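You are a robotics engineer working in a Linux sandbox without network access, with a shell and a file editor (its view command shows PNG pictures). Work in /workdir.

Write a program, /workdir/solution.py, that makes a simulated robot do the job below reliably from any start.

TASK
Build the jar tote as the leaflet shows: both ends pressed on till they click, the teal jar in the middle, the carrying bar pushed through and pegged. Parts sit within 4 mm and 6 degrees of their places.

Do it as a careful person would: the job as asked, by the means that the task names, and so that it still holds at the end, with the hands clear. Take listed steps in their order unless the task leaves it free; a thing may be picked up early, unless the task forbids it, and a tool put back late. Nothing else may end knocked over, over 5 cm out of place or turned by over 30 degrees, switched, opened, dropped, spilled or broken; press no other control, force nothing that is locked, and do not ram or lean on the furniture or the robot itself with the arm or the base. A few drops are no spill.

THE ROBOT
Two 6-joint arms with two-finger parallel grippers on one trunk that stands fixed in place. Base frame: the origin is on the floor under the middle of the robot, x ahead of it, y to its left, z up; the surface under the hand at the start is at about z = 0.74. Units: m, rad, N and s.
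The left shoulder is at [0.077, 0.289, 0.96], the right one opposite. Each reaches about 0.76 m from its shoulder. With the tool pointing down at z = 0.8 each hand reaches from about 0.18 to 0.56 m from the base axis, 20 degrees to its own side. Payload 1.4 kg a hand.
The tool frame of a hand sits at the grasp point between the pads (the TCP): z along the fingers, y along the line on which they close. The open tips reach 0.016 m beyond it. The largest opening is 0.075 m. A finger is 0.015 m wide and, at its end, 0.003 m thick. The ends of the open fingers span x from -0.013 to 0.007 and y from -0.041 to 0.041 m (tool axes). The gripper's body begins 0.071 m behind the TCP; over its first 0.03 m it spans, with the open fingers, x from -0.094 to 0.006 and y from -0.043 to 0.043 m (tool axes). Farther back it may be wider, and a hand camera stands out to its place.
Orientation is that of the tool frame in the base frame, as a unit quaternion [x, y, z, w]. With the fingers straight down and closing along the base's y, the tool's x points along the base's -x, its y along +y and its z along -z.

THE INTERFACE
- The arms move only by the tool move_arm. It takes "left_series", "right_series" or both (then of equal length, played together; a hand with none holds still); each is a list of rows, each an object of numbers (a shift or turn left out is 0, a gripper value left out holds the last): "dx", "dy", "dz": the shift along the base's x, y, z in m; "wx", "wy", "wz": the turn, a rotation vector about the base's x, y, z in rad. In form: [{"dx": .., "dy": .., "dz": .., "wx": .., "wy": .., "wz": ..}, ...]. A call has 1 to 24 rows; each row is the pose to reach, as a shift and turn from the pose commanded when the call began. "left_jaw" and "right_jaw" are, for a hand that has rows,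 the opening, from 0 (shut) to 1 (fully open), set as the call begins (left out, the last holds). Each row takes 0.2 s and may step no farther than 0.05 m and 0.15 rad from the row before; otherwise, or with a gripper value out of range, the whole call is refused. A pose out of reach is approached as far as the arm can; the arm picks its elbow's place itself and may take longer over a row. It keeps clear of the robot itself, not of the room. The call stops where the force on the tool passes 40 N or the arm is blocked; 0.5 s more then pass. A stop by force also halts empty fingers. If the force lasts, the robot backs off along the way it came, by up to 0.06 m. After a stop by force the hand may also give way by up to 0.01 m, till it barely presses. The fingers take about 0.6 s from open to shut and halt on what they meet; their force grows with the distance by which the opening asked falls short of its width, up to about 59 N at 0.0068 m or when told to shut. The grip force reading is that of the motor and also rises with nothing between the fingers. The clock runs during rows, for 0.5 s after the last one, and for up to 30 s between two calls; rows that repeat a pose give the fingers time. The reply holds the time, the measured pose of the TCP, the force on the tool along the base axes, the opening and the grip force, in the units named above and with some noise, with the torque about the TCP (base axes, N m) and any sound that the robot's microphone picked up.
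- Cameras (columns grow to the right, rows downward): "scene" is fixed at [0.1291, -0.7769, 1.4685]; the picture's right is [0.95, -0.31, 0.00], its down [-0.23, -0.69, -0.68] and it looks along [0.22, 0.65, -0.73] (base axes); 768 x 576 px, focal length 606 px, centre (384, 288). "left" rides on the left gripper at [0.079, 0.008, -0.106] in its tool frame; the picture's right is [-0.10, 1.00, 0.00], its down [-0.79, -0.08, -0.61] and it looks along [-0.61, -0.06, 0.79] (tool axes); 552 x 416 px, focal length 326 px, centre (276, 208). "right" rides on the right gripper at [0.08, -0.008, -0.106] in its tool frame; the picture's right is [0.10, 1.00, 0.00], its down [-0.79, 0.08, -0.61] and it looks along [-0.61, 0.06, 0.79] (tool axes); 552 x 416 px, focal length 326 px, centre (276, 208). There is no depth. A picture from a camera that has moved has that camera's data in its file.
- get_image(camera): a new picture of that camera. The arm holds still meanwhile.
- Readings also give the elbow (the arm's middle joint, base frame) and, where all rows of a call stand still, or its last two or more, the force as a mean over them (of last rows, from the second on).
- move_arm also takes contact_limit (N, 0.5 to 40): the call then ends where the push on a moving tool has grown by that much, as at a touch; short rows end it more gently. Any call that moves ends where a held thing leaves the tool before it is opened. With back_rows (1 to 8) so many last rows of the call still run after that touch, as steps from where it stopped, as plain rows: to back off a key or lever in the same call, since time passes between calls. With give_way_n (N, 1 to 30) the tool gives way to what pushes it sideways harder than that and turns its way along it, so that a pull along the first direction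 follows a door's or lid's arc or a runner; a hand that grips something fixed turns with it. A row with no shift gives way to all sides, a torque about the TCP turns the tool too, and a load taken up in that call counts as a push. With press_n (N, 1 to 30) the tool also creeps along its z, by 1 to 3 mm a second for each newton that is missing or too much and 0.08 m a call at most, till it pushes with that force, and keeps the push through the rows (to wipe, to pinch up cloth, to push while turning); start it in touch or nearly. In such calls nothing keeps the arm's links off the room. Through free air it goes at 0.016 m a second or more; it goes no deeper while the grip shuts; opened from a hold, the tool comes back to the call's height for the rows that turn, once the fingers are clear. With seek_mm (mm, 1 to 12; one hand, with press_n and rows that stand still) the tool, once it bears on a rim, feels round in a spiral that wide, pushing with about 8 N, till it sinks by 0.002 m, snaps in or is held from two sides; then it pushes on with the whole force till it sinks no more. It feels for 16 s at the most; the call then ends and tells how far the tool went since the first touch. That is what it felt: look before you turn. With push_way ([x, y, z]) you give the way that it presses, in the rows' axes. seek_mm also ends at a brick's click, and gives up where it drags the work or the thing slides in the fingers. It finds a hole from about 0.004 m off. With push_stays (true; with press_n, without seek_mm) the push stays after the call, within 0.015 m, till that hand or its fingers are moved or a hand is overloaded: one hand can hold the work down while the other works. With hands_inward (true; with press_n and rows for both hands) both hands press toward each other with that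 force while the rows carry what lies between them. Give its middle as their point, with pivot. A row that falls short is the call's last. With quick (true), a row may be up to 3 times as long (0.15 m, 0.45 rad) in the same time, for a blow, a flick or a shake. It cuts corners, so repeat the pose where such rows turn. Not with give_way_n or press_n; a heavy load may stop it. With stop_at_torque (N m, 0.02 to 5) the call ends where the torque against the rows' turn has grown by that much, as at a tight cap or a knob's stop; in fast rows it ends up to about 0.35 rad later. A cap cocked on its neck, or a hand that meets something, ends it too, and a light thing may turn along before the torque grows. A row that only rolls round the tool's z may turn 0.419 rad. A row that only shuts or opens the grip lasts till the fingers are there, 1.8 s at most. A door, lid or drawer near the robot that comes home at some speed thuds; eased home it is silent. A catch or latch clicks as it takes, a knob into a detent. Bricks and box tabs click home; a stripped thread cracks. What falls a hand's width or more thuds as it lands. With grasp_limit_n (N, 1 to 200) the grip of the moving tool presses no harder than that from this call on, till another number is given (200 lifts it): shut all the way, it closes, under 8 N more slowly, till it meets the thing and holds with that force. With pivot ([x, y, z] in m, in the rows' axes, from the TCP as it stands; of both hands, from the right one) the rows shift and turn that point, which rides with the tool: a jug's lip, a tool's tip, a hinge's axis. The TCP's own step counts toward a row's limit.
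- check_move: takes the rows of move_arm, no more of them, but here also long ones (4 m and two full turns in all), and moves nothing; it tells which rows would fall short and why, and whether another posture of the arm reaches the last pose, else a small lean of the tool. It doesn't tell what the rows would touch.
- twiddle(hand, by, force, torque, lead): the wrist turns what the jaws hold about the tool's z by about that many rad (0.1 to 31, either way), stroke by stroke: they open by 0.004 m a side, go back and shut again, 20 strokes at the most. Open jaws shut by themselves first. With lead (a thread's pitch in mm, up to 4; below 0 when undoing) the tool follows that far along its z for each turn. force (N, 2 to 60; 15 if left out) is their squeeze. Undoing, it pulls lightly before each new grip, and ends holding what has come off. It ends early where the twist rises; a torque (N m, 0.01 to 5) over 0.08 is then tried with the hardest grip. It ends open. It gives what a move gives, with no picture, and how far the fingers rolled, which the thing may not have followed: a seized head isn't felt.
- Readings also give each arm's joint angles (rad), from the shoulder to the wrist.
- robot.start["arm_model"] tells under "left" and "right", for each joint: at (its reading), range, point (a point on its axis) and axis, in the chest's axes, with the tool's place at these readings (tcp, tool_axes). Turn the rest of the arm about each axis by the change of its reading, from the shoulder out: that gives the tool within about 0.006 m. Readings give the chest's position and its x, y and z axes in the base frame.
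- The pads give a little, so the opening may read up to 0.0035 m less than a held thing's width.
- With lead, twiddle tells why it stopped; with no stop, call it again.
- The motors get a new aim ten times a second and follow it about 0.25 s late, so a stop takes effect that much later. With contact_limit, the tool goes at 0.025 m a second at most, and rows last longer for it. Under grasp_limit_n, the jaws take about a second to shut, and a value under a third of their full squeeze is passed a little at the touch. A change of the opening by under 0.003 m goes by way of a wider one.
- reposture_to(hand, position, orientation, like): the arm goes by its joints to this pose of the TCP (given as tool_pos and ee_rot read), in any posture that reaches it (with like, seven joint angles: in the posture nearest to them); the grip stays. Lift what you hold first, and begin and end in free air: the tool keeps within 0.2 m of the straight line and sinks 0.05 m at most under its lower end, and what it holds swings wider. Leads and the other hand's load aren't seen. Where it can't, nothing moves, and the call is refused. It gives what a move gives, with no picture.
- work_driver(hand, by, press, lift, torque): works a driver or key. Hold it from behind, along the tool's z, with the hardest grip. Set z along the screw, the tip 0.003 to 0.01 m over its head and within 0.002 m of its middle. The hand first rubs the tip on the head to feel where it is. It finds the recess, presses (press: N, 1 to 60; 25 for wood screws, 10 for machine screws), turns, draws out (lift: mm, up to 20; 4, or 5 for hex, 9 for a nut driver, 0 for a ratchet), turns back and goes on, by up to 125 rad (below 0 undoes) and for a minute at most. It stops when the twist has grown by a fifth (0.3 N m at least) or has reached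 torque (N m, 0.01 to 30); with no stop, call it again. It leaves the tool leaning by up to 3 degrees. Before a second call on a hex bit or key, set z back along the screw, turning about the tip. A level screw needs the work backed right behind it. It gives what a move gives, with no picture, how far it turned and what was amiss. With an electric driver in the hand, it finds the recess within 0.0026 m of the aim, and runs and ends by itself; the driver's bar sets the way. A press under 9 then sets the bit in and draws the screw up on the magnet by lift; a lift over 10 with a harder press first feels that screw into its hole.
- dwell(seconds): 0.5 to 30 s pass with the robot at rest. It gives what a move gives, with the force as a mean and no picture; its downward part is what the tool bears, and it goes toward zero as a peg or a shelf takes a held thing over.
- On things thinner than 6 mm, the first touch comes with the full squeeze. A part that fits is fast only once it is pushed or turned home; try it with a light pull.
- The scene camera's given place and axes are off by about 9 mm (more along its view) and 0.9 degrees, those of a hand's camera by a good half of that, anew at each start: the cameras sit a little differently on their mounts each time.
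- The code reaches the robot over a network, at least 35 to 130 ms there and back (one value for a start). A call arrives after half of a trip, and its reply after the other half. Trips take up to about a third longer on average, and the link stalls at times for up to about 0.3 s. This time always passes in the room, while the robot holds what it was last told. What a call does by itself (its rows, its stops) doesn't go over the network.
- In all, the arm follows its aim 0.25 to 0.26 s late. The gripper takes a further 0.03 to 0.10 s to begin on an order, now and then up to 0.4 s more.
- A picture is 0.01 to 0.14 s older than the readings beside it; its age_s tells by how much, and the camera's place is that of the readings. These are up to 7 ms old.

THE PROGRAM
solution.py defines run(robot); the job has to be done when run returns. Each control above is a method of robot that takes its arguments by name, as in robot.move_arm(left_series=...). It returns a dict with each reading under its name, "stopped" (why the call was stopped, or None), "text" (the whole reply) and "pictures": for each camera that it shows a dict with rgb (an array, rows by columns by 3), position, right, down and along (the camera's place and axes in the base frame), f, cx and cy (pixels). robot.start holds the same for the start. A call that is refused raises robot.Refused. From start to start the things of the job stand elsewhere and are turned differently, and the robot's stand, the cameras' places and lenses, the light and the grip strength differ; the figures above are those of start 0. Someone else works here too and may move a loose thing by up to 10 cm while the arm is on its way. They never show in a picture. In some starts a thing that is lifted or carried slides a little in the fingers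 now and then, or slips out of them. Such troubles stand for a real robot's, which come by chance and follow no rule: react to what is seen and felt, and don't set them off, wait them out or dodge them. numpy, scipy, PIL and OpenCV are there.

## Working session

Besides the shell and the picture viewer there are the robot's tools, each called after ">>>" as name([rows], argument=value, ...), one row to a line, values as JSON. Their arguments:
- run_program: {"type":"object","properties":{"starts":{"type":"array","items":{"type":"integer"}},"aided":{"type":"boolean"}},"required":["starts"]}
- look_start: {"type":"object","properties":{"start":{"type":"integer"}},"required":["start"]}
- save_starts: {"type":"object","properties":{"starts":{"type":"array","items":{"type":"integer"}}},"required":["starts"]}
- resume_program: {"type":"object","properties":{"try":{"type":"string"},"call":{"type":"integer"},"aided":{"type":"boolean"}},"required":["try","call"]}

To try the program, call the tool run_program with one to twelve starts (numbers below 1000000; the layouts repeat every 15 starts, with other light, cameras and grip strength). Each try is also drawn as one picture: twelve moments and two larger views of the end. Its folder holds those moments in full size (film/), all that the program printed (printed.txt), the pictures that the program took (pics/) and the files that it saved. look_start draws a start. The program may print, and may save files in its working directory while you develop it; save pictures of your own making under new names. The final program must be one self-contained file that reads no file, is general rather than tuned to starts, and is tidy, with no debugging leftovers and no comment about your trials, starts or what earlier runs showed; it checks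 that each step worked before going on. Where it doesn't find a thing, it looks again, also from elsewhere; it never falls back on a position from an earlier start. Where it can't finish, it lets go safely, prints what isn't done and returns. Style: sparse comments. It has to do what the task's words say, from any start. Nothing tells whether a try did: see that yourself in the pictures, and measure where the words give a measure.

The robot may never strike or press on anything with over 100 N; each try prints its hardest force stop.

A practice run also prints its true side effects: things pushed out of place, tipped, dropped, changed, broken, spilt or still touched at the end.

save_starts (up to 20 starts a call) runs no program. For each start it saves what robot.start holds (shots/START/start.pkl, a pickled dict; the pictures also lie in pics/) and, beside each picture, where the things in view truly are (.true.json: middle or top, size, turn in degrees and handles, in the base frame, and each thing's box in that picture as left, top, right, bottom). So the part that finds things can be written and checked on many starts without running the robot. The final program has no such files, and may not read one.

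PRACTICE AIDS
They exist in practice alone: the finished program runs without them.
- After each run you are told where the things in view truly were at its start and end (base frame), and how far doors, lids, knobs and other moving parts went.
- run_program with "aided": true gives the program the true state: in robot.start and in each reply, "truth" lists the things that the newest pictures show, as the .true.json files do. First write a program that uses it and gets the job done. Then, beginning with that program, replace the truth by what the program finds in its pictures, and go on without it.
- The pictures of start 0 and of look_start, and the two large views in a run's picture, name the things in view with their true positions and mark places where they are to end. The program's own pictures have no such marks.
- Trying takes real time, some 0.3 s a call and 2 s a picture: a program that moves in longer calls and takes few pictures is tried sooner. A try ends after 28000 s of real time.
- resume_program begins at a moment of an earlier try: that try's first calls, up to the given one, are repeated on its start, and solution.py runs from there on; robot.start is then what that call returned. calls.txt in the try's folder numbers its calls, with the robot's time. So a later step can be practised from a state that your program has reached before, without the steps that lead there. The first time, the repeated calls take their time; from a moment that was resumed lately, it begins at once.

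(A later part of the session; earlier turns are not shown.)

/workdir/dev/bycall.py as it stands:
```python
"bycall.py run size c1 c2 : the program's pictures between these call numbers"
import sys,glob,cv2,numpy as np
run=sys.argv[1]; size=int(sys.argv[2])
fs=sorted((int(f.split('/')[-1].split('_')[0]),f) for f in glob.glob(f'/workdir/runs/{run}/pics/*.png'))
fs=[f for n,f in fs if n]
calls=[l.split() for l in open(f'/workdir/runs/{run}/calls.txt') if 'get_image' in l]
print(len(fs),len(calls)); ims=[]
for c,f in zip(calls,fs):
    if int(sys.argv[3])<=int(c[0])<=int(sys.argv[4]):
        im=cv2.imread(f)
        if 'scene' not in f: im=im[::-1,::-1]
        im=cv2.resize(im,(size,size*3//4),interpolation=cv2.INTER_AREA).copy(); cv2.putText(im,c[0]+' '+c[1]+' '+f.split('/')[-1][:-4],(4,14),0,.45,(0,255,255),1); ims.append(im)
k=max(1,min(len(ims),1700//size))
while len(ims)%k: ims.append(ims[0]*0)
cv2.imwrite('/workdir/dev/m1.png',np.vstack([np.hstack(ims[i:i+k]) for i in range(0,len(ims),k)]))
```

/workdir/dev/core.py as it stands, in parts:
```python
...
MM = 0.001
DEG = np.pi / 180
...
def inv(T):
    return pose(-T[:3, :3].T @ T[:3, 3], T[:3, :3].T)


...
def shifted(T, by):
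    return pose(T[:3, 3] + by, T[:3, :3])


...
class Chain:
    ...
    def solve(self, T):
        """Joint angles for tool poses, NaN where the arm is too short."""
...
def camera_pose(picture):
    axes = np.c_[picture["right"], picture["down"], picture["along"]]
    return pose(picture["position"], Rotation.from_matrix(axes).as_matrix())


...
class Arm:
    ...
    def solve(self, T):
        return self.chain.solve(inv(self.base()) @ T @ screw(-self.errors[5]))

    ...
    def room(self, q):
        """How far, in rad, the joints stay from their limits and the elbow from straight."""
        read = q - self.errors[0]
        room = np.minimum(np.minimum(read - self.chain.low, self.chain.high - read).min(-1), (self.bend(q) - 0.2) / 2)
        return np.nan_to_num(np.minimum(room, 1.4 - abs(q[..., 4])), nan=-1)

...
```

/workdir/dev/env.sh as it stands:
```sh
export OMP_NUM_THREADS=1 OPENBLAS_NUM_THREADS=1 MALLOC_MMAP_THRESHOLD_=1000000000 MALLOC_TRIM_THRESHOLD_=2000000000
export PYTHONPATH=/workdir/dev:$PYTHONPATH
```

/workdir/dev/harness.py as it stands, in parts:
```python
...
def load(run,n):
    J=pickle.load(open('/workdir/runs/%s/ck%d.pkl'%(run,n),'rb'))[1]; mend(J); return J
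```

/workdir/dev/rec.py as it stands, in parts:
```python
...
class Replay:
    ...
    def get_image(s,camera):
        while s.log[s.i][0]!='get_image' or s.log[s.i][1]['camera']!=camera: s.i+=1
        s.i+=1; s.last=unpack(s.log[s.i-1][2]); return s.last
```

```bash
cd /workdir; cat src/h_grasp.py
```

```text
# ---------------------------------------------------------------- grasps, and the places where parts go

# The tool's pose in the thing's frame once it is held and as the fingers close, which may tip it.
Grasp = namedtuple("Grasp", "hold take width opening tip cost")
BACK, ABOVE = 0.025, 0.035


def pinch(point, across, along, lean, width, cost=0.0, tip=0, short=0):
    along = rot(across * lean * DEG) @ along
    hold = pose(np.multiply(point, MM), np.c_[np.cross(across, along), across, along]) @ pose(-PAD - short * MM * EZ)
    take = turned(hold, EX * tip * DEG, np.array([0, 0, 0.018]))
    take = take @ pose(-0.013 * abs(np.sin(tip * DEG)) * EZ)
    opening = min(width + 16 + 14 * abs(np.sin(tip * DEG)), 74)
    return Grasp(hold, take, width * MM, opening * MM, tip, cost + (lean / 60) ** 2 + abs(tip) / 15 + short / 8)


def blind(x, lean):
    """Whether the hand's camera sees neither shoulder of a slat held like this."""
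    return x > np.interp(lean, (-40, -10, 10, 30), (-10, -45, -45, -90))


def make_grasps():
    leans = range(-130, 131, 10)
    sideways = [lean for lean in leans if abs(lean) > 40]
    grasps = {"end": [pinch((0, 0, 163), EX, -EZ, lean, 16, cost=0.3) for lean in leans]
              + [pinch((0, 0, 146), EY, -EZ, lean, 44) for lean in leans]
              + [pinch((0, 0, z), EY, -EZ, lean, 44, short=4) for z in (133, 146, 157) for lean in sideways[::2]]
              + [pinch((0, y, z), EX, -EY, lean, 16, cost=1.5) for y, z in ((48, 8), (25, 90), (14, 130))
                 for lean in (-40, -20, 0, 20, 40)],
              "slat": [pinch((x, 0, 14), EY, -EZ, lean, 12, cost=(x / 80) ** 2 + blind(x, lean), tip=tip)
                       for x in range(-90, 91, 15) for lean in range(-40, 41, 10) for tip in (0, -15, 15, -25, 25, -35, 35)]
              + [pinch((x, -4, 14), EZ, EY, lean, 28, cost=1 + (x / 60) ** 2) for x in range(-90, 91, 30)
                 for lean in (-30, 0, 30)],
              "bar": [pinch((x, 0, 2), EY, -EZ, lean, 16) for x in range(-120, 121, 15) for lean in range(-45, 46, 15)]
              + [pinch((x, -3, 0), EZ, EY, lean, 16, cost=1) for x in range(-120, 121, 30) for lean in (-30, 0, 30)],
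              "jar": [pinch((0, 0, 56), EY, -EZ, lean, 42.4) for lean in leans]
              + [pinch((0, 0, 30), EY, -EZ, lean, 50, cost=1) for lean in leans],
              "peg": [pinch((0, 0, 45), EY, -EZ, lean, 14) for lean in leans]
              + [pinch((0, 0, 45), EY, -EZ, lean, 14, short=4) for lean in sideways]}
    for kind, choice in grasps.items():
        bodies = [(grasp, hand_balls(round(grasp.width / MM))[:-FINGER_BALLS]) for grasp in choice]
        grasps[kind] = [grasp for grasp, balls in bodies
                        if (SHAPES[kind].distance(carry(grasp.hold, balls[:, :3])) > balls[:, 3] + 0.003).all()]
    grasps["teal jar"] = grasps["jar"]
    return grasps


GRASPS = make_grasps()
# The turns that leave a thing as it was.
ALIKE = {kind: np.array([flat(0, 0, 0, yaw * DEG) for yaw in range(0, 360, 15)]) for kind in ROUND}
ALIKE["end"] = ALIKE["jar"][::12]
for name in ("slat", "bar"):
    ALIKE[name] = np.array([turned(np.eye(4), np.pi * axis, SHAPES[name].middle) for axis in (0 * EX, EX, EY, EZ)])


def straightening(kind, T):
    """Of the turns that leave a thing as it was, the one that best undoes the turn of the pose T."""
    return ALIKE[kind][np.einsum("ab,nba->n", T[:3, :3], ALIKE[kind][:, :3, :3]).argmax()]


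# How far a part may stay behind after its stages. One that is well in drops home by itself; a pull might lift the tote.
LAGS = {"slat": (4.5, 7.5, np.inf), "peg": (3.4, 5, 6.5)}


class Site:
    """Where a part goes in its base, and how it gets there against the way.

    It arrives at hover, is lined up at ready till its key points are within play, and goes in by stages.
    It must be held within a span of its length. Snug tells how closely its seat, the goal in the floor, fixes it.
    A part that falls there may come to rest at one of the lodgings.
    """

    def __init__(self, name, kind, base, place, keys, play, hover, ready, stages, snug, way=EZ, span=(-150, 150)):
        self.name, self.kind, self.base, self.place, self.goal, self.way = name, kind, base, place, place, way
        self.keys, self.play, self.span = np.array(keys) * MM, play * MM, np.array(span) * MM
        self.ready, self.stages, self.snug, self.floor = ready, stages, snug, base.parent or base
        self.hover, self.lags = self.backed(hover * MM), np.array(LAGS.get(kind, (4.2,) * 3)) * MM
        self.lodgings = [np.eye(4)]

    def pose(self):
        return self.base.pose() @ self.place

    def backed(self, by):
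        return shifted(self.ready, by * self.way)

    def draw(self):
        """The shift that takes a peg, and the bar with it, to its goal."""
        return np.clip((inv(self.base.place @ self.place) @ self.goal)[0, 3], -0.006, 0.006) * EX * (self.kind == "peg")

    def miss(self, thing, step):
        """How far each key point of a thing is from where a step has it, along the site's axes."""
        return carry(inv(self.pose()) @ thing.pose(), self.keys) - carry(step, self.keys)

    def offset(self, thing):
        """The shift of a part's middle from its goal, and its turn."""
        middle, place = pose(thing.shape.middle), inv(self.floor.pose()) @ thing.pose()
        offset = gap(self.goal @ middle, place @ straightening(self.kind, inv(self.goal) @ place) @ middle)
        return offset * (1, 1, 1, 1, 1, self.kind not in ROUND)

    def holds(self, thing, within=3.5 * MM):
        """A peg is judged apart from how far the bar has slid."""
        offset = self.offset(thing) * (self.kind != "peg", 1, 1, 1, 1, 1)
        return norm(offset[:3]) < within and norm(offset[3:]) < 5 * DEG


def at(x=0.0, y=0.0, z=0.0):
    return pose(np.array([x, y, z]) * MM)


def end_site(floor, side):
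    return Site("end", "end", floor, at(115 * side, 0, 12), [(0, -20, 0), (0, 20, 0)], 1, 23, at(z=15), [[at(z=6)]],
                doubt(0.1, 0.05), span=(125, 171))


def slat_site(floor, side, level):
    """One tenon dips in, the shoulder is drawn against that end, and then the other tenon follows.

    Both come in over the ends' sloping flanks, which lead them into the slots.
    """
    mouth = 58 - 28 * level

    def slant(shift, low, high):
        first, second = (np.array([x, -side * np.interp(z, (-7, -2), (0, 2)), mouth + z]) for x, z in ((107, low), (-107, high)))
        along = unit(first - second)
        across = unit(np.cross(EZ, along))
        return pose(((first + second) / 2 + shift * EX) * MM, np.c_[along, across, np.cross(along, across)])

    stages = [[slant(-3, -2, 14), slant(-3, -9, 9)],
              [slant(3.5, -9, 9), slant(3.5, -9, 2), slant(3, -9, -2), slant(1.5, -13, -13)],
              [at(z=mouth - 18), at(z=-1)]]
    site = Site(("lower slat", "upper slat")[level], "slat", floor, at(0, 43.1 * side, 26 + 28 * level),
                [(107, 0, 0), (-107, 0, 0)], 1.6, 15, slant(-3, 5, 20), stages, doubt((0.8, 0.4, 0.15), (1, 0.05, 0.15)))
    site.lodgings += [slant(0, -mouth, 0), slant(0, 0, -mouth), slant(0, 0, 0)]
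    return site


def jar_site(floor, side):
    kind = "jar" if side else "teal jar"
    return Site(kind, kind, floor, at(68 * side, 0, 12), [(0, 0, 0)], 2, 68, at(z=11), [[at(z=-1)]],
                doubt((1, 1, 0.15), (0.2, 0.2, 90)))


def circling(first, last, radii, count):
    """Steps from one point to another that wind round the way between them, and end on it."""
    across = np.linalg.svd(np.subtract([last], first))[2][1:]
    turns = 1.1 * np.arange(count)
    rings = np.linspace(*radii, count)[:, None] * np.c_[np.cos(turns), np.sin(turns)] @ across
    return [at(*point) for point in np.linspace(first, last, count) + rings] + [at(*last)]


def bar_site(floor, turn, leg):
    """Through the first end till the bar balances in it, on through the second end, and to the middle if need be.

    The second end rocks back at a touch, and drops over the tip when the circling bar finds its hole.
    """
    place, tip, snug = flat(0, 0, 0.1581, turn), [(147, 0, 0)], doubt((30, 0.6, 0.7), (0.7, 0.15, 0.25))
    if leg == 0:
        return Site("bar's first end", "bar", floor, place @ at(-115), tip, 0.6, 22, at(-159),
                    [[at(-148)], [at(-85)], [at()]], doubt((30, 0.6, 0.7), (0.7, 9, 9)), -EX, (-80, -20))
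    if leg == 1:
        stages = [circling((-34, 0, 0), (-33, 0, 0), (0.5, 2.2), 14), circling((-12, 0, 0), (0, 0, 0), (1.2, 1), 14)]
        return Site("bar", "bar", floor, place, tip, 1, 71, at(-44), stages, snug, -EX, (50, 95))
    return Site("bar", "bar", floor, place, tip, 2, 9, at(-2), [[at()]], snug, -EX, (-70, 70))


def peg_site(bar, side):
    """The peg finds its hole, and draws the bar out a little so that its head passes the end."""
    out = side * np.sign(bar.place[0, 0])
    stages = [circling((0, 0, 20), (0, 0, 16.5), (1, 1), 12), [at(1.5 * out, 0, 18), at(1.5 * out, 0, 10)], [at(z=0.5)]]
    site = Site("peg", "peg", bar, at(132 * out, 0, -14), [(0, 0, 0)], 0.8, 19, at(z=25), stages,
                doubt((30, 0.8, 0.5), (2, 2, 90)))
    site.goal = at(132 * side, 0, 143.5)
    site.lodgings.append(at(z=11))
    return site


def way_out(tools):
    """The way by which open fingers leave a thing: up, unless one of them lies under it."""
    y, z = tools[..., :3, 1], tools[..., :3, 2]
    return unit(EZ - y * y[..., 2:] - z * abs(y[..., 2:]))


def cramped(spare, room, ease=0.0):
    """The cost of having only so much distance to spare, and only so much room in the joints."""
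    costs = 4 * (1 - np.minimum(spare / 0.01, 1)) ** 2 + 2 * (1 - np.minimum(room / 0.25, 1)) ** 2
    return np.where((spare > 0.0015 - ease) & (room > 0.03 - 10 * ease), costs, np.inf)


def strain(world, arm, poses, opening, skip, load=None, beside=None, ease=0.0):
    """The cost of each row of tool poses: small with room to spare, else infinite.

    The other arm is at rest or at the joint angles beside. The load holds points of the part at a row's last pose.
    """
    q = arm.solve(poses)
    room = arm.room(q).min(1)
    able = np.nonzero(room > 0)[0]
    costs, other = np.full(len(poses), np.inf), world.other(arm)
    for some in np.array_split(able, len(able) // 200 + 1):
        if len(some):
            spare = world.clearance(arm, q[some].reshape(-1, 6), opening, skip,
                                    moved={other: other.rest if beside is None else beside})
            spare = spare.reshape(len(some), -1).min(1)
            balls = arm.balls(q[some, -1], opening)
            if load is not None:
                links = balls[:, :ARM_BALLS]
                spare = np.minimum(spare, (norm(links[:, :, None, :3] - load) - links[..., 3:]).min((1, 2)) - 0.008)
            costs[some] = cramped(spare, room[some], ease) + world.intruding(balls[:, :-FINGER_BALLS]) / 0.012
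    return costs


def moving(tools, *shifts):
    """Rows of poses: each tool pose under each of the shifts."""
    poses = np.repeat(tools[:, None], len(shifts), 1)
    for column, shift in enumerate(shifts):
        poses[:, column, :3, 3] += shift
    return poses


def strains(world, arm, frames, tools, openings, moves, skip, **options):
    """Costs by tool pose, given in a thing's frame, and by frame; moves gives the shifts for tool poses."""
    costs = np.zeros((len(tools), len(frames)))
    for opening in np.unique(openings):
        some, back = np.unique(tools[openings == opening], axis=0, return_inverse=True)
        poses = (frames @ some[:, None]).reshape(-1, 4, 4)
        found = strain(world, arm, moving(poses, *moves(poses)), opening, skip, **options)
        costs[openings == opening] = found.reshape(len(some), -1)[back.ravel()]
    return costs


def taking(world, arm, thing, T, grasps, **options):
    """The costs of taking a thing from the pose T, or from several, by grasp and by turn that leaves it as it was."""
    def moves(tools):
        return -BACK * tools[:, :3, 2], ABOVE * EZ - BACK * tools[:, :3, 2], 0.045 * EZ, 0

    frames = (T[..., None, :, :] @ ALIKE[thing.kind]).reshape(-1, 4, 4)
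    costs = strains(world, arm, frames, np.array([grasp.take for grasp in grasps]),
                    np.array([grasp.opening for grasp in grasps]), moves, [thing], **options)
    stands = (frames[:, 2, 2] > 0.99) & (thing.parent is None)
    return np.where(np.outer([grasp.tip != 0 for grasp in grasps], ~stands), np.inf, costs)


def leaving(world, arm, site, holds, widths, skip=(), ease=0.0):
    T, last = site.pose(), site.stages[-1][-1]
    third = T[:3, :3] @ gap(last, site.hover)[:3] / 3
    costs = np.maximum(
        strains(world, arm, T @ last @ ALIKE[site.kind], holds, widths + 0.006,
                lambda tools: (ABOVE * way_out(tools), third, 0), skip, ease=ease),
        strains(world, arm, T @ site.hover @ ALIKE[site.kind], holds, widths + 0.006, lambda tools: (-third, 0), skip,
                load=carry(T @ site.hover, SHAPES[site.kind].probes), ease=ease))
    tools = ALIKE[site.kind] @ holds[:, None]
    spots = (tools[..., :3, :3] @ PAD + tools[..., :3, 3])[..., SHAPES[site.kind].high.argmax()]
    if site.kind == "bar":
        costs += 1.5 * (tools[..., 0, 0] < 0.5) + (site.span[1] - spots) / 0.05
    return np.where((spots > site.span[0] - 5 * ease) & (spots < site.span[1] + 5 * ease), costs, np.inf)


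def placing(world, arm, site):
    """The costs of taking the thing in a hand to a site, for each turn that leaves it as it was."""
    return leaving(world, arm, site, inv(arm.held.place)[None], np.array([arm.opening]), [arm.held], 0.002)[0]


def onward(world, arm, thing, sites):
    """The best grasps for a hand that is to bring a thing to one of the sites, and their costs."""
    grasps = [grasp for grasp in GRASPS[thing.kind] if not grasp.tip]
    holds, widths = np.array([grasp.hold for grasp in grasps]), np.array([grasp.width for grasp in grasps])
    puts = np.min([np.full(len(grasps), 12.0)] + [leaving(world, arm, site, holds, widths, [thing]).min(1) for site in sites], 0)
    costs = puts + [grasp.cost * (1 + (put == 12)) for grasp, put in zip(grasps, puts)]
    best = np.argsort(costs)[:12]
    return [grasps[i] for i in best], costs[best]


def stopovers(world, thing, sites, tilt=0):
    """Free places where a thing can be let go on the table, and the cost of taking it on from each to one of the sites."""
    rests, rng, count = RESTS[thing.kind][:2][::-1 if thing.kind in HOLDERS else 1], world.rng, 3000
    ways = rng.integers(len(rests), size=count)
    spots = rng.uniform((0.25, -0.35, TABLE + 0.003, -np.pi), (0.58, 0.35, TABLE + 0.003, np.pi), (count, 4))
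    rests = [pose(R=rot(rng.normal(size=3) * tilt)) @ rests[way] for way in ways]
    places = np.array([flat(*spot) @ shifted(rest, -lowest(thing.shape, rest) * EZ) for spot, rest in zip(spots, rests)])
    points = thing.shape.probes @ places[:, :3, :3].transpose(0, 2, 1) + places[:, None, :3, 3]
    spare = world.spare(points.reshape(-1, 3), np.zeros(points[..., 0].size), [thing]).reshape(count, -1).min(1)
    free = np.nonzero((spare > 0.018) & world.bare(points).all(1))[0][:600 // (3 + len(ALIKE[thing.kind]) // 4)]
    costs = np.full(len(free), 20.0)
    for arm in world.arms if len(free) else ():
        grasps, own = onward(world, arm, thing, sites)
        takes = taking(world, arm, thing, places[free], grasps).reshape(len(grasps), len(free), -1)
        costs = np.minimum(costs, (own[:, None] + takes.min(2)).min(0))
    return places[free], costs + 6 * ways[free] * (thing.kind != "bar") + 3 * abs(spots[free, 1])


def laying(world, arm, thing, hold, width, places):
    """The costs of laying a thing down, by place and by turn that leaves it as it was."""
    frames = (places[:, None] @ ALIKE[thing.kind]).reshape(-1, 4, 4)
    return strains(world, arm, frames, hold[None], np.array([width + 0.016]),
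                   lambda tools: (0, ABOVE * EZ, ABOVE * way_out(tools)), [thing]).reshape(len(places), len(ALIKE[thing.kind]))


def crowding(thing, hold, width, grasps):
    """The costs of a second hand on a held thing, by grasp and turn, as far as the hands themselves are in the way."""
    mine, theirs = hand_balls(round(width / MM) + 16), hand_balls(round(max(grasp.opening for grasp in grasps) / MM))
    tools = inv(hold) @ ALIKE[thing.kind] @ np.array([grasp.hold for grasp in grasps])[:, None]
    centres = theirs[:, :3] @ tools[..., :3, :3].swapaxes(-1, -2) + tools[..., None, :3, 3]
    apart = (cdist(centres.reshape(-1, 3), mine[:, :3]) - mine[:, 3]).min(1).reshape(centres.shape[:3])
    return cramped((apart - theirs[:, 3]).min(2) - 0.012, 1)


def passing(world, giver, thing, hold, width, grasps, own):
    """How best to pass a thing to the other hand: the cost, the giver's joint angles, the grasp and its turn."""
    taker, rng, count = world.other(giver), world.rng, 1200
    pairs = (own[:, None] + crowding(thing, hold, width, grasps)).ravel()
    takes = (ALIKE[thing.kind] @ np.array([grasp.hold for grasp in grasps])[:, None]).reshape(-1, 4, 4)
    some = np.argsort(pairs)[:24]
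    frames = np.array([pose(middle, rot(rng.normal(size=3) * 0.6) @ rot(EZ * rng.uniform(-np.pi, np.pi))
                            @ giver.chain.home[:3, :3] @ hold[:3, :3].T) @ pose(-thing.shape.middle)
                       for middle in rng.uniform((0.3, -0.15, 0.98), (0.47, 0.15, 1.1), (count, 3))])
    tools = frames @ hold
    costs = strain(world, giver, moving(tools, 0, -(BACK + ABOVE) * tools[:, :3, 2]), width + 0.016, [thing])
    promise = costs + (pairs[some] + cramped(1, taker.room(taker.solve(frames[:, None] @ takes[some])))).min(1)
    found = [(np.inf, None, None, None)]
    for i in np.argsort(promise)[:min(np.isfinite(promise).sum(), 30)]:
        q = giver.solve(tools[i])
        if world.clearance(giver, q[None], width, load=Thing(thing.kind, thing.shape, inv(hold)), skip=[thing],
                           moved={taker: taker.rest}, lofty=True) > 0.02:
            total = costs[i] + own[:, None] + taking(world, taker, thing, frames[i], grasps, beside=q,
                                                     load=carry(frames[i], thing.shape.probes))
            best, turn = np.unravel_index(total.argmin(), total.shape)
            found.append((total.min() + 3, q, grasps[best], ALIKE[thing.kind][turn]))
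    return min(found, key=lambda each: each[0])
```

```bash
cd /workdir; cat > solution.py <<'EOF'
def run(robot):
    s = robot.start
    print({k: s[k] for k in s if k.startswith("right_") or k == "time"})
    r = robot.get_image(camera="scene")
    print([t for t in r["truth"] + s.get("truth", []) if "turned peg" in str(t) or "jar" in str(t)])
EOF
cat dev/harness.py; cat dev/x_main.py; ls runs | tail -40 | tr '\n' ' '
```

```text
"development wrapper: counts calls, logs looks, writes checkpoints"
import core,pickle,time,os,numpy as np
from core import *
np.set_printoptions(precision=2,suppress=True,linewidth=200)
U6=np.repeat([MM,DEG],3)
class Bot:
    def __init__(s,r): s.r=r; s.start=r.start; s.Refused=r.Refused; s.n=0; s.last=r.start; s.t=r.start.get('time',0)
    def __getstate__(s): return dict(n=s.n)
    def __setstate__(s,d): s.__dict__.update(d)
    def __getattr__(s,name):
        if name.startswith('_'): raise AttributeError(name)
        def call(**a):
            r=getattr(s.r,name)(**a); s.n+=1; s.last=r; s.t=r.get('time',s.t)
            if name!='get_image':
                extra=[l for l in r.get('text','').split('\n') if l.split(':')[0] not in r and l.strip() and 'joints allow' not in l]
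                new={k:r[k] for k in r if not k.startswith(('left','right','chest')) and k not in ('time','stopped','text','truth','pictures')}
                if r.get('stopped') or extra or new: say('   >>',r.get('stopped') or '',r.get('heard') or new,extra or '')
            tail=s.__dict__.get('tail')
            if tail and s.n<=tail[0] and name!='get_image':
                s.r.dwell(seconds=0.5); g=s.r.get_image(camera='scene'); B.last=g; tr=truth_of(tail[1]); B.last=r
                say('   after',np.array(r[tail[2]+'_tool_pos']),[(t['centre'],t['tilt']) for t in tr])
            return r
        return call
B=None; LOG=None
def say(*a):
    out=[]
    for x in a:
        if isinstance(x,np.ndarray) and x.shape==(6,): x=np.round(x/U6,1)
        if isinstance(x,float): x='%.4g'%x
        out.append(str(x))
    if out[0] in ('TROUBLE','UNDONE','CRASH'): print(B.n,*[o[:90] if out[0]!='CRASH' else o for o in out],flush=True)
    with open('live.txt','a') as f: print('[%d t%.0f c%.0f]'%(B.n,B.t,time.process_time()),*out,file=f)
core.trace=say
_check=World.check
def check(w,view,camera,things,focus=()):
    e0=inv(camera.pose()); before={t:e0@t.pose() for t in w.things}; m={t:t.misses for t in w.things}
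    seen=_check(w,view,camera,things,focus); e=camera.pose()
    p=B.last['pictures'][camera.name]
    pickle.dump(dict(n=B.n,cam=camera.name,jpg=cv2.imencode('.png',p['rgb'],[cv2.IMWRITE_PNG_COMPRESSION,1])[1],f=p['f'],cx=p['cx'],cy=p['cy'],eye=e,truth=B.last.get('truth'),
        things=[(t.kind,before.get(t),inv(e)@t.pose(),'+' if t in seen else '-' if t.misses>m[t] else '?' if t in things else ' ',t in focus) for t in w.things],
        arms=[(a.opening,inv(e)@a.pose()) for a in w.arms],balls=w.robot_parts(camera,e)[1]),LOG); LOG.flush()
    if focus and len(focus)<5: say('look',camera.name,' '.join(t.kind[:3]+('+' if t in seen else '-' if t.misses>m[t] else '?')+'*'*(t in focus)+('%.2f/%.1f/%d'%t.score if getattr(t,'score',None) else '') for t in things if t in focus or getattr(t,'score',None)))
    for t in things: t.score=None
    return seen
World.check=check
_drive=Arm.drive
def drive(a,path,push=None,free=True,jaw=None):
    r0=a.read.copy(); aim0=a.aim.copy(); q0=a.joints().copy(); tr=a.trail.copy(); ok=_drive(a,path,push,free,jaw)
    with open('drives.pkl','ab') as f: pickle.dump(dict(n=B.n,h=a.hand,q0=q0,r0=r0,aim0=aim0,path=path,push=push,free=free,ok=ok,aim=a.aim,read=a.read,q=a.joints(),held=a.held and a.held.kind,trail=tr,F=a.reply[a.hand+'_force']),f)
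    return ok
Arm.drive=drive
DROP=None; HOVER=False
_go=World.go
def go(w,arm,goal,jaw=None,**k):
    if arm.held and DROP and DROP(arm.held):
        way=w.route(arm,goal,arm.opening)
        if way is not None:
            path=np.concatenate([arm.line(a,b,last=0.008) for a,b in zip(way[:-1],way[1:])]); k=len(path) if HOVER else int(np.random.default_rng(B.n).integers(3,min(len(path),26)))
            arm.drive(path[:k]); say('DROP',arm.held.kind,k,len(path),arm.held.middle()); B.tail=(B.n+4,arm.held.kind,arm.hand); arm.grip(arm.opening+.012); arm.grip(0); raise Trouble('dev drop')
    return _go(w,arm,goal,jaw,**k)
World.go=go
def truth_of(kind):
    key={'slat':'slat','end':'tote end','bar':'bar','jar':'jar','teal jar':'jar','peg':'turned'}.get(kind,kind)
    return [t for t in B.last.get('truth') or [] if key in t['name']]
def begin(robot):
    "returns the saved state when resumed"
    global B,LOG
    LOG=open('looks.pkl','wb')
    if robot.start.get('time',1)>0:
        bot,state=pickle.load(open(open('/workdir/dev/resume.txt').read().strip(),'rb')); n=bot.n; bot.__init__(robot); bot.n=n; B=bot; mend(state)
        return B,state
    B=Bot(robot); return B,None
class P(pickle.Pickler):
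    def reducer_override(s,o):
        if isinstance(o,Shape):
            for k,v in SHAPES.items():
                if v is o: return shape_of,(k,)
        return NotImplemented
def shape_of(k): return SHAPES[k]
def checkpoint(state,w,label=''):
    for a in w.arms: a.reply={k:v for k,v in a.reply.items() if k!='pictures'}
    with open('ck%d.pkl'%B.n,'wb') as f: P(f).dump((B,state))
    say('== checkpoint',label)
def mend(J):
    w=J.world; J.prepared=True
    if not hasattr(w,'green'): w.green=J.scout.green
    if not hasattr(J.scout,'area'): J.scout.area=WORK_AREA.copy()
    if not hasattr(J.scout,'mirages'): J.scout.mirages=[]
    for t in w.things:
        if not hasattr(t,'askew'): t.askew=False
        if not hasattr(t,'holes'): t.holes=0
        if not hasattr(t,'clearest'): t.clearest=1
    for a in w.arms:
        if not hasattr(a,'shunned'): a.shunned=[]
        if not hasattr(a,'adrift'): a.adrift=0
def load(run,n):
    J=pickle.load(open('/workdir/runs/%s/ck%d.pkl'%(run,n),'rb'))[1]; mend(J); return J
import sys; sys.path.insert(0,'/workdir/dev')
import harness
from harness import *
import resource,traceback,json
CFG=json.load(open('/workdir/dev/plan.json'))
def run(robot):
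    bot,J=begin(robot); st=os.getcwd().split('start')[-1]; plan=CFG.get(st); harness.HOVER=True
    if J is None:
        J=Job(bot); J.drop=plan; J.prepare(); w=J.world; say('lacking',J.scout.lacking(),w.wall,w.leaflet); checkpoint(J,w)
    w=J.world; troubles=0
    seated=lambda kind: sum(x.site is not None for x in w.all(kind))
    def drop(t):
        d=getattr(J,'drop',None)
        if d and t.kind==d[0] and seated(t.kind)>=d[1]: J.drop=None; return True
    harness.DROP=drop
    for n in range(STEPS):
        try:
            if J.advance(): break
        except Trouble as e:
            say('TROUBLE',e); J.setbacks+=1; troubles+=1
            if troubles>=LIMIT or J.setbacks>8: break
        except Exception: say('CRASH',traceback.format_exc()); break
        checkpoint(J,w,n)
        if plan and plan[2] and seated(plan[0])>plan[1]: break
    for arm in w.arms:
        try: J.withdraw(arm)
        except Trouble as e: say('TROUBLE',e)
    say('UNDONE',J.undone(),'troubles',troubles,'MB',resource.getrusage(0).ru_maxrss//1000)
LIMIT=12; STEPS=70
050_start287 050_start288 050_start289 050_start290 050_start291 050_start292 050_start293 050_start300 050_start301 051_start284 051_start286 051_start287 051_start288 051_start289 051_start290 051_start293 051_start301 052_start275 052_start276 052_start277 052_start278 052_start279 052_start280 052_start281 052_start286 052_start289 052_start301 053_start400 053_start401 053_start402 053_start403 053_start404 053_start405 053_start406 053_start407 053_start408 053_start409 053_start410 053_start411 054_start407 
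```

>>> resume_program(try="053_start407", call=265, aided=true)

```text
start 407: the program ran to its end; ended at 523 s after 1 calls; force stops 0; side effects: tt jar1 is still touched; picture: runs/055_start407/film.png
truly, at the start (base frame, m): tote floor middle [0.411, -0.065, 0.751], turned -98.0 degrees; turned peg middle [0.264, -0.322, 0.766], turned 137.0 degrees; turned peg middle [0.299, -0.486, 0.766], turned 41.0 degrees; side slat middle [0.526, -0.049, 0.754], turned -81.0 degrees; side slat middle [0.597, -0.046, 0.754], turned -86.0 degrees; side slat middle [0.279, 0.177, 0.754], turned -92.0 degrees; side slat middle [0.421, 0.22, 0.754], turned -83.0 degrees; painted jar middle [0.506, -0.341, 0.77], turned 32.0 degrees; painted jar middle [0.321, -0.298, 0.77], turned 6.0 degrees; painted jar middle [0.421, -0.304, 0.77], turned -2.0 degrees; carrying bar middle [0.464, -0.24, 0.748], turned 0.0 degrees; tote end middle [0.53, 0.246, 0.833], turned -72.0 degrees; tote end middle [0.552, 0.179, 0.833], turned -72.0 degrees; peg block middle [0.345, -0.405, 0.754], turned -90.0 degrees; slotted stand middle [0.541, 0.213, 0.758], turned -72.0 degrees
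truly, at the end (base frame, m): tote floor middle [0.411, -0.065, 0.751], turned -98.0 degrees; turned peg middle [0.264, -0.322, 0.766], turned 137.0 degrees; turned peg middle [0.299, -0.486, 0.766], turned 41.0 degrees; side slat middle [0.453, -0.071, 0.78], turned -97.0 degrees; side slat middle [0.454, -0.071, 0.808], turned -98.0 degrees; side slat middle [0.368, -0.059, 0.78], turned -98.0 degrees; side slat middle [0.368, -0.059, 0.808], turned -98.0 degrees; painted jar middle [0.506, -0.341, 0.77], turned 32.0 degrees; painted jar middle [0.294, -0.306, 0.812], turned 5.0 degrees; painted jar middle [0.419, 0.002, 0.782], turned 117.0 degrees; carrying bar middle [0.464, -0.24, 0.748], turned 0.0 degrees; tote end middle [0.426, 0.049, 0.838], turned -98.0 degrees; tote end middle [0.395, -0.179, 0.838], turned -98.0 degrees; peg block middle [0.345, -0.405, 0.754], turned -90.0 degrees; small pink t-shirt middle [0.422, -0.606, 0.766]; slotted stand middle [0.541, 0.213, 0.758], turned -72.0 degrees
{'time': 522.6, 'right_tool_pos': [0.2909, -0.309, 0.8416], 'right_ee_rot': [-0.413, 0.897, 0.074, 0.137], 'right_force': [-0.4, 1.0, -3.3], 'right_wrist_torque': [-0.03, -0.01, 0.04], 'right_grip_width': 0.0416, 'right_grasp_force': 49.0, 'right_joint angles': [-0.08, -0.059, 0.0, 2.447, 0.583, 1.307, -0.922], 'right_elbow': [0.0636, -0.2995, 1.2258]}
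[{'name': 'turned peg', 'centre': [0.264, -0.322, 0.766], 'size': [0.014, 0.014, 0.053], 'yaw': 137.0, 'tilt': 0, 'foot_top_z': [0.74, 0.793]}, {'name': 'turned peg', 'centre': [0.299, -0.486, 0.766], 'size': [0.014, 0.014, 0.053], 'yaw': 41.0, 'tilt': 0, 'foot_top_z': [0.74, 0.793]}, {'name': 'painted jar', 'centre': [0.506, -0.341, 0.77], 'size': [0.05, 0.05, 0.06], 'yaw': 32.0, 'tilt': 0, 'foot_top_z': [0.74, 0.8]}, {'name': 'painted jar', 'centre': [0.294, -0.306, 0.812], 'size': [0.05, 0.05, 0.06], 'yaw': 5.0, 'tilt': 1, 'foot_top_z': [0.782, 0.843]}, {'name': 'painted jar', 'centre': [0.419, 0.002, 0.782], 'size': [0.05, 0.05, 0.06], 'yaw': 117.0, 'tilt': 0, 'foot_top_z': [0.752, 0.812]}, {'name': 'turned peg', 'centre': [0.264, -0.322, 0.766], 'size': [0.014, 0.014, 0.053], 'yaw': 137.0, 'tilt': 0, 'foot_top_z': [0.74, 0.793]}, {'name': 'turned peg', 'centre': [0.299, -0.486, 0.766], 'size': [0.014, 0.014, 0.053], 'yaw': 41.0, 'tilt': 0, 'foot_top_z': [0.74, 0.793]}, {'name': 'painted jar', 'centre': [0.506, -0.341, 0.77], 'size': [0.05, 0.05, 0.06], 'yaw': 32.0, 'tilt': 0, 'foot_top_z': [0.74, 0.8]}, {'name': 'painted jar', 'centre': [0.294, -0.306, 0.812], 'size': [0.05, 0.05, 0.06], 'yaw': 5.0, 'tilt': 1, 'foot_top_z': [0.782, 0.843]}, {'name': 'painted jar', 'centre': [0.419, 0.002, 0.782], 'size': [0.05, 0.05, 0.06], 'yaw': 117.0, 'tilt': 0, 'foot_top_z': [0.752, 0.812]}]
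```

```bash
cd /workdir; cp final_053.py solution.py
```

```text
(no output)
```

```bash
cd /workdir/dev; python bycall.py 053_start401 280 300 430
```

```text
203 203
```

View /workdir/dev/m1.png

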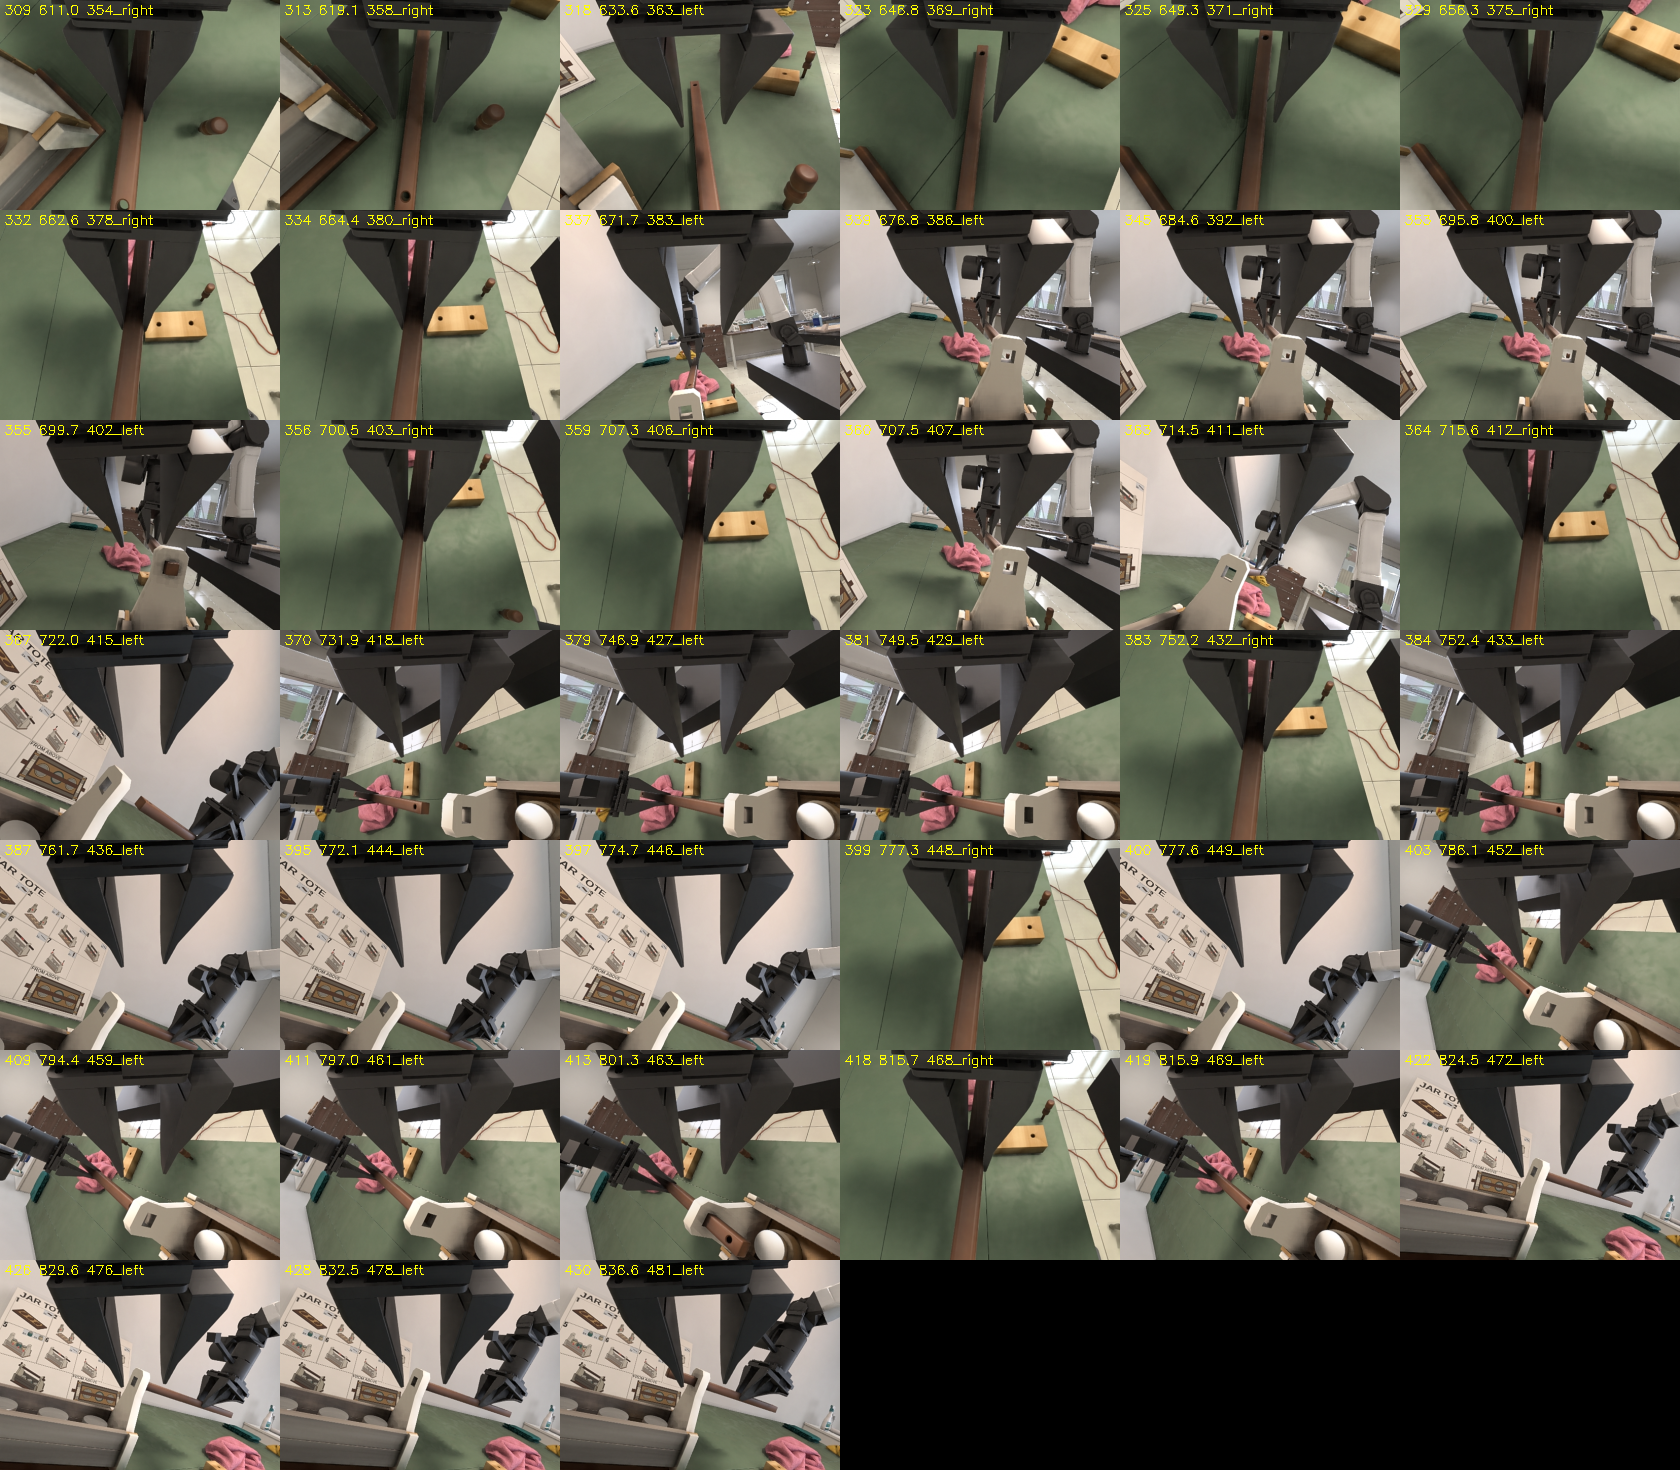

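```bash
cd /workdir/dev; python bycall.py 053_start401 240 431 530
```

```text
203 203
```

View /workdir/dev/m1.png

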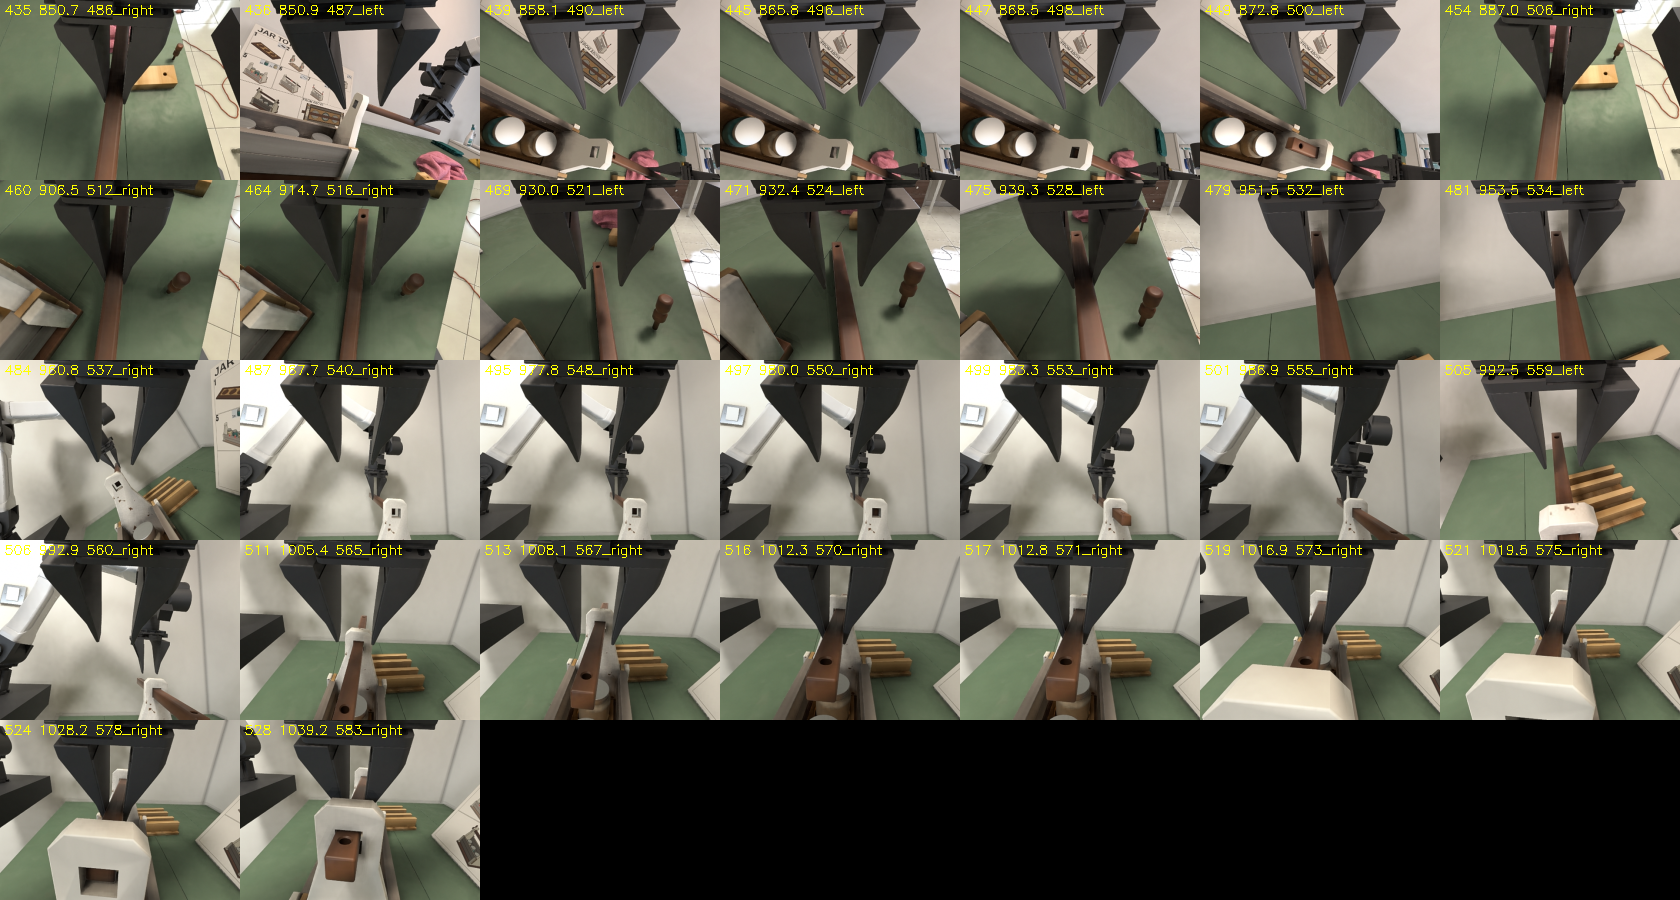

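```bash
cd /workdir/dev; . ./env.sh; sed -n '405,456p' ../runs/053_start401/calls.txt | awk '{printf "%s:%s%s ", $1,$2,substr($4,1,1)}'; echo; ls ../runs/052_start281 | grep ck | tr '\n' ' '; cat > t_401.py <<'EOF'
from harness import *
import json,glob
core.trace=lambda *a:None
ck=sorted(int(f.split('ck')[-1][:-4]) for f in glob.glob('/workdir/runs/052_start281/ck*.pkl'))[0]
J=load('052_start281',ck); w=J.world; arm=w.arms[1]
j0=json.load(open('/workdir/runs/053_start401/pics/000_right.json')); print(j0)
for n in (378,380,403,406,432,448,468,486,506):
    j=json.load(open('/workdir/runs/053_start401/pics/%d_right.json'%n))
    T=camera_pose(j)@inv(arm.camera.given); q=arm.chain.solve(T); print(n,T[:3,3]*1000,q)
way=np.array([np.cos(83*DEG),np.sin(83*DEG),0])
print(arm.chain.low,arm.chain.high)
for s in range(0,171,17):
    q=arm.chain.solve(shifted(T,way*s*MM)); print(s,q,arm.room(q+arm.errors[0]))
EOF
python t_401.py
```

```text
405:789.7m 406:791.3m 407:792.9m 408:794.2m 409:794.4g 410:796.9m 411:797.0g 412:801.0m 413:801.3g 414:804.6m 415:809.3m 416:813.8m 417:815.6m 418:815.7g 419:815.9g 420:821.6m 421:824.4m 422:824.5g 423:826.6m 424:828.2m 425:829.6m 426:829.6g 427:832.4m 428:832.5g 429:836.5m 430:836.6g 431:839.7m 432:844.3m 433:848.9m 434:850.6m 435:850.7g 436:850.9g 437:856.5m 438:858.1m 439:858.1g 440:860.2m 441:861.8m 442:863.2m 443:864.6m 444:865.8m 445:865.8g 446:868.4m 447:868.5g 448:872.7m 449:872.8g 450:875.9m 451:880.5m 452:885.1m 453:886.9m 454:887.0g 455:889.1m 456:895.4m 
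ck112.pkl ck121.pkl ck139.pkl ck149.pkl ck170.pkl ck181.pkl ck198.pkl ck210.pkl ck236.pkl ck246.pkl ck260.pkl ck269.pkl ck27.pkl ck274.pkl ck280.pkl ck36.pkl ck57.pkl ck67.pkl ck85.pkl ck94.pkl {'position': [0.2383, -0.1116, 1.065], 'right': [-0.1025, 0.9947, -0.002], 'down': [0.7797, 0.0815, 0.6207], 'along': [0.6177, 0.0621, -0.784], 'f': 325.5, 'cx': 276.0, 'cy': 208.0, 'age_s': 0.039}
378 [ 358.9  -317.47  910.62] [-0.35  0.17  0.42 -0.57  0.28 -1.35]
380 [ 362.13 -306.18  911.4 ] [-0.31  0.16  0.43 -0.58  0.28 -1.39]
403 [ 371.38 -224.18  912.68] [-0.04  0.13  0.47 -0.66  0.29 -1.67]
406 [ 364.23 -301.56  911.31] [-0.31  0.17  0.43 -0.59  0.3  -1.4 ]
432 [ 369.1  -263.12  911.84] [-0.16  0.13  0.46 -0.63  0.26 -1.55]
448 [ 365.32 -263.46  912.42] [-0.17  0.12  0.47 -0.62  0.27 -1.55]
468 [ 372.38 -260.06  912.49] [-0.15  0.15  0.44 -0.62  0.27 -1.56]
486 [ 371.35 -261.23  915.18] [-0.16  0.14  0.44 -0.61  0.27 -1.56]
506 [ 371.86 -259.46  914.95] [-0.15  0.14  0.44 -0.61  0.27 -1.56]
[-2.58 -1.54 -1.54 -3.11 -1.54 -2.06] [ 3.02  2.06  1.48 -0.03  1.54  2.06]
0 [-0.15  0.14  0.44 -0.61  0.27 -1.56] 0.5017520083369231
17 [-0.09  0.14  0.44 -0.63  0.27 -1.62] 0.442531192026959
34 [-0.04  0.14  0.44 -0.65  0.27 -1.68] 0.3835908612843497
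51 [ 0.02  0.14  0.44 -0.66  0.26 -1.73] 0.32533285878424634
68 [ 0.07  0.15  0.43 -0.68  0.26 -1.79] 0.2681314961826755
85 [ 0.13  0.16  0.42 -0.69  0.25 -1.85] 0.21232031479680402
102 [ 0.18  0.17  0.41 -0.7   0.25 -1.9 ] 0.15818258788102413
119 [ 0.23  0.19  0.39 -0.71  0.24 -1.95] 0.10594600416884337
136 [ 0.28  0.21  0.36 -0.72  0.23 -2.  ] 0.05578138506843722
153 [ 0.33  0.23  0.34 -0.73  0.23 -2.05] 0.007804835031848256
170 [ 0.37  0.26  0.31 -0.73  0.22 -2.1 ] -0.03791753628719574
```

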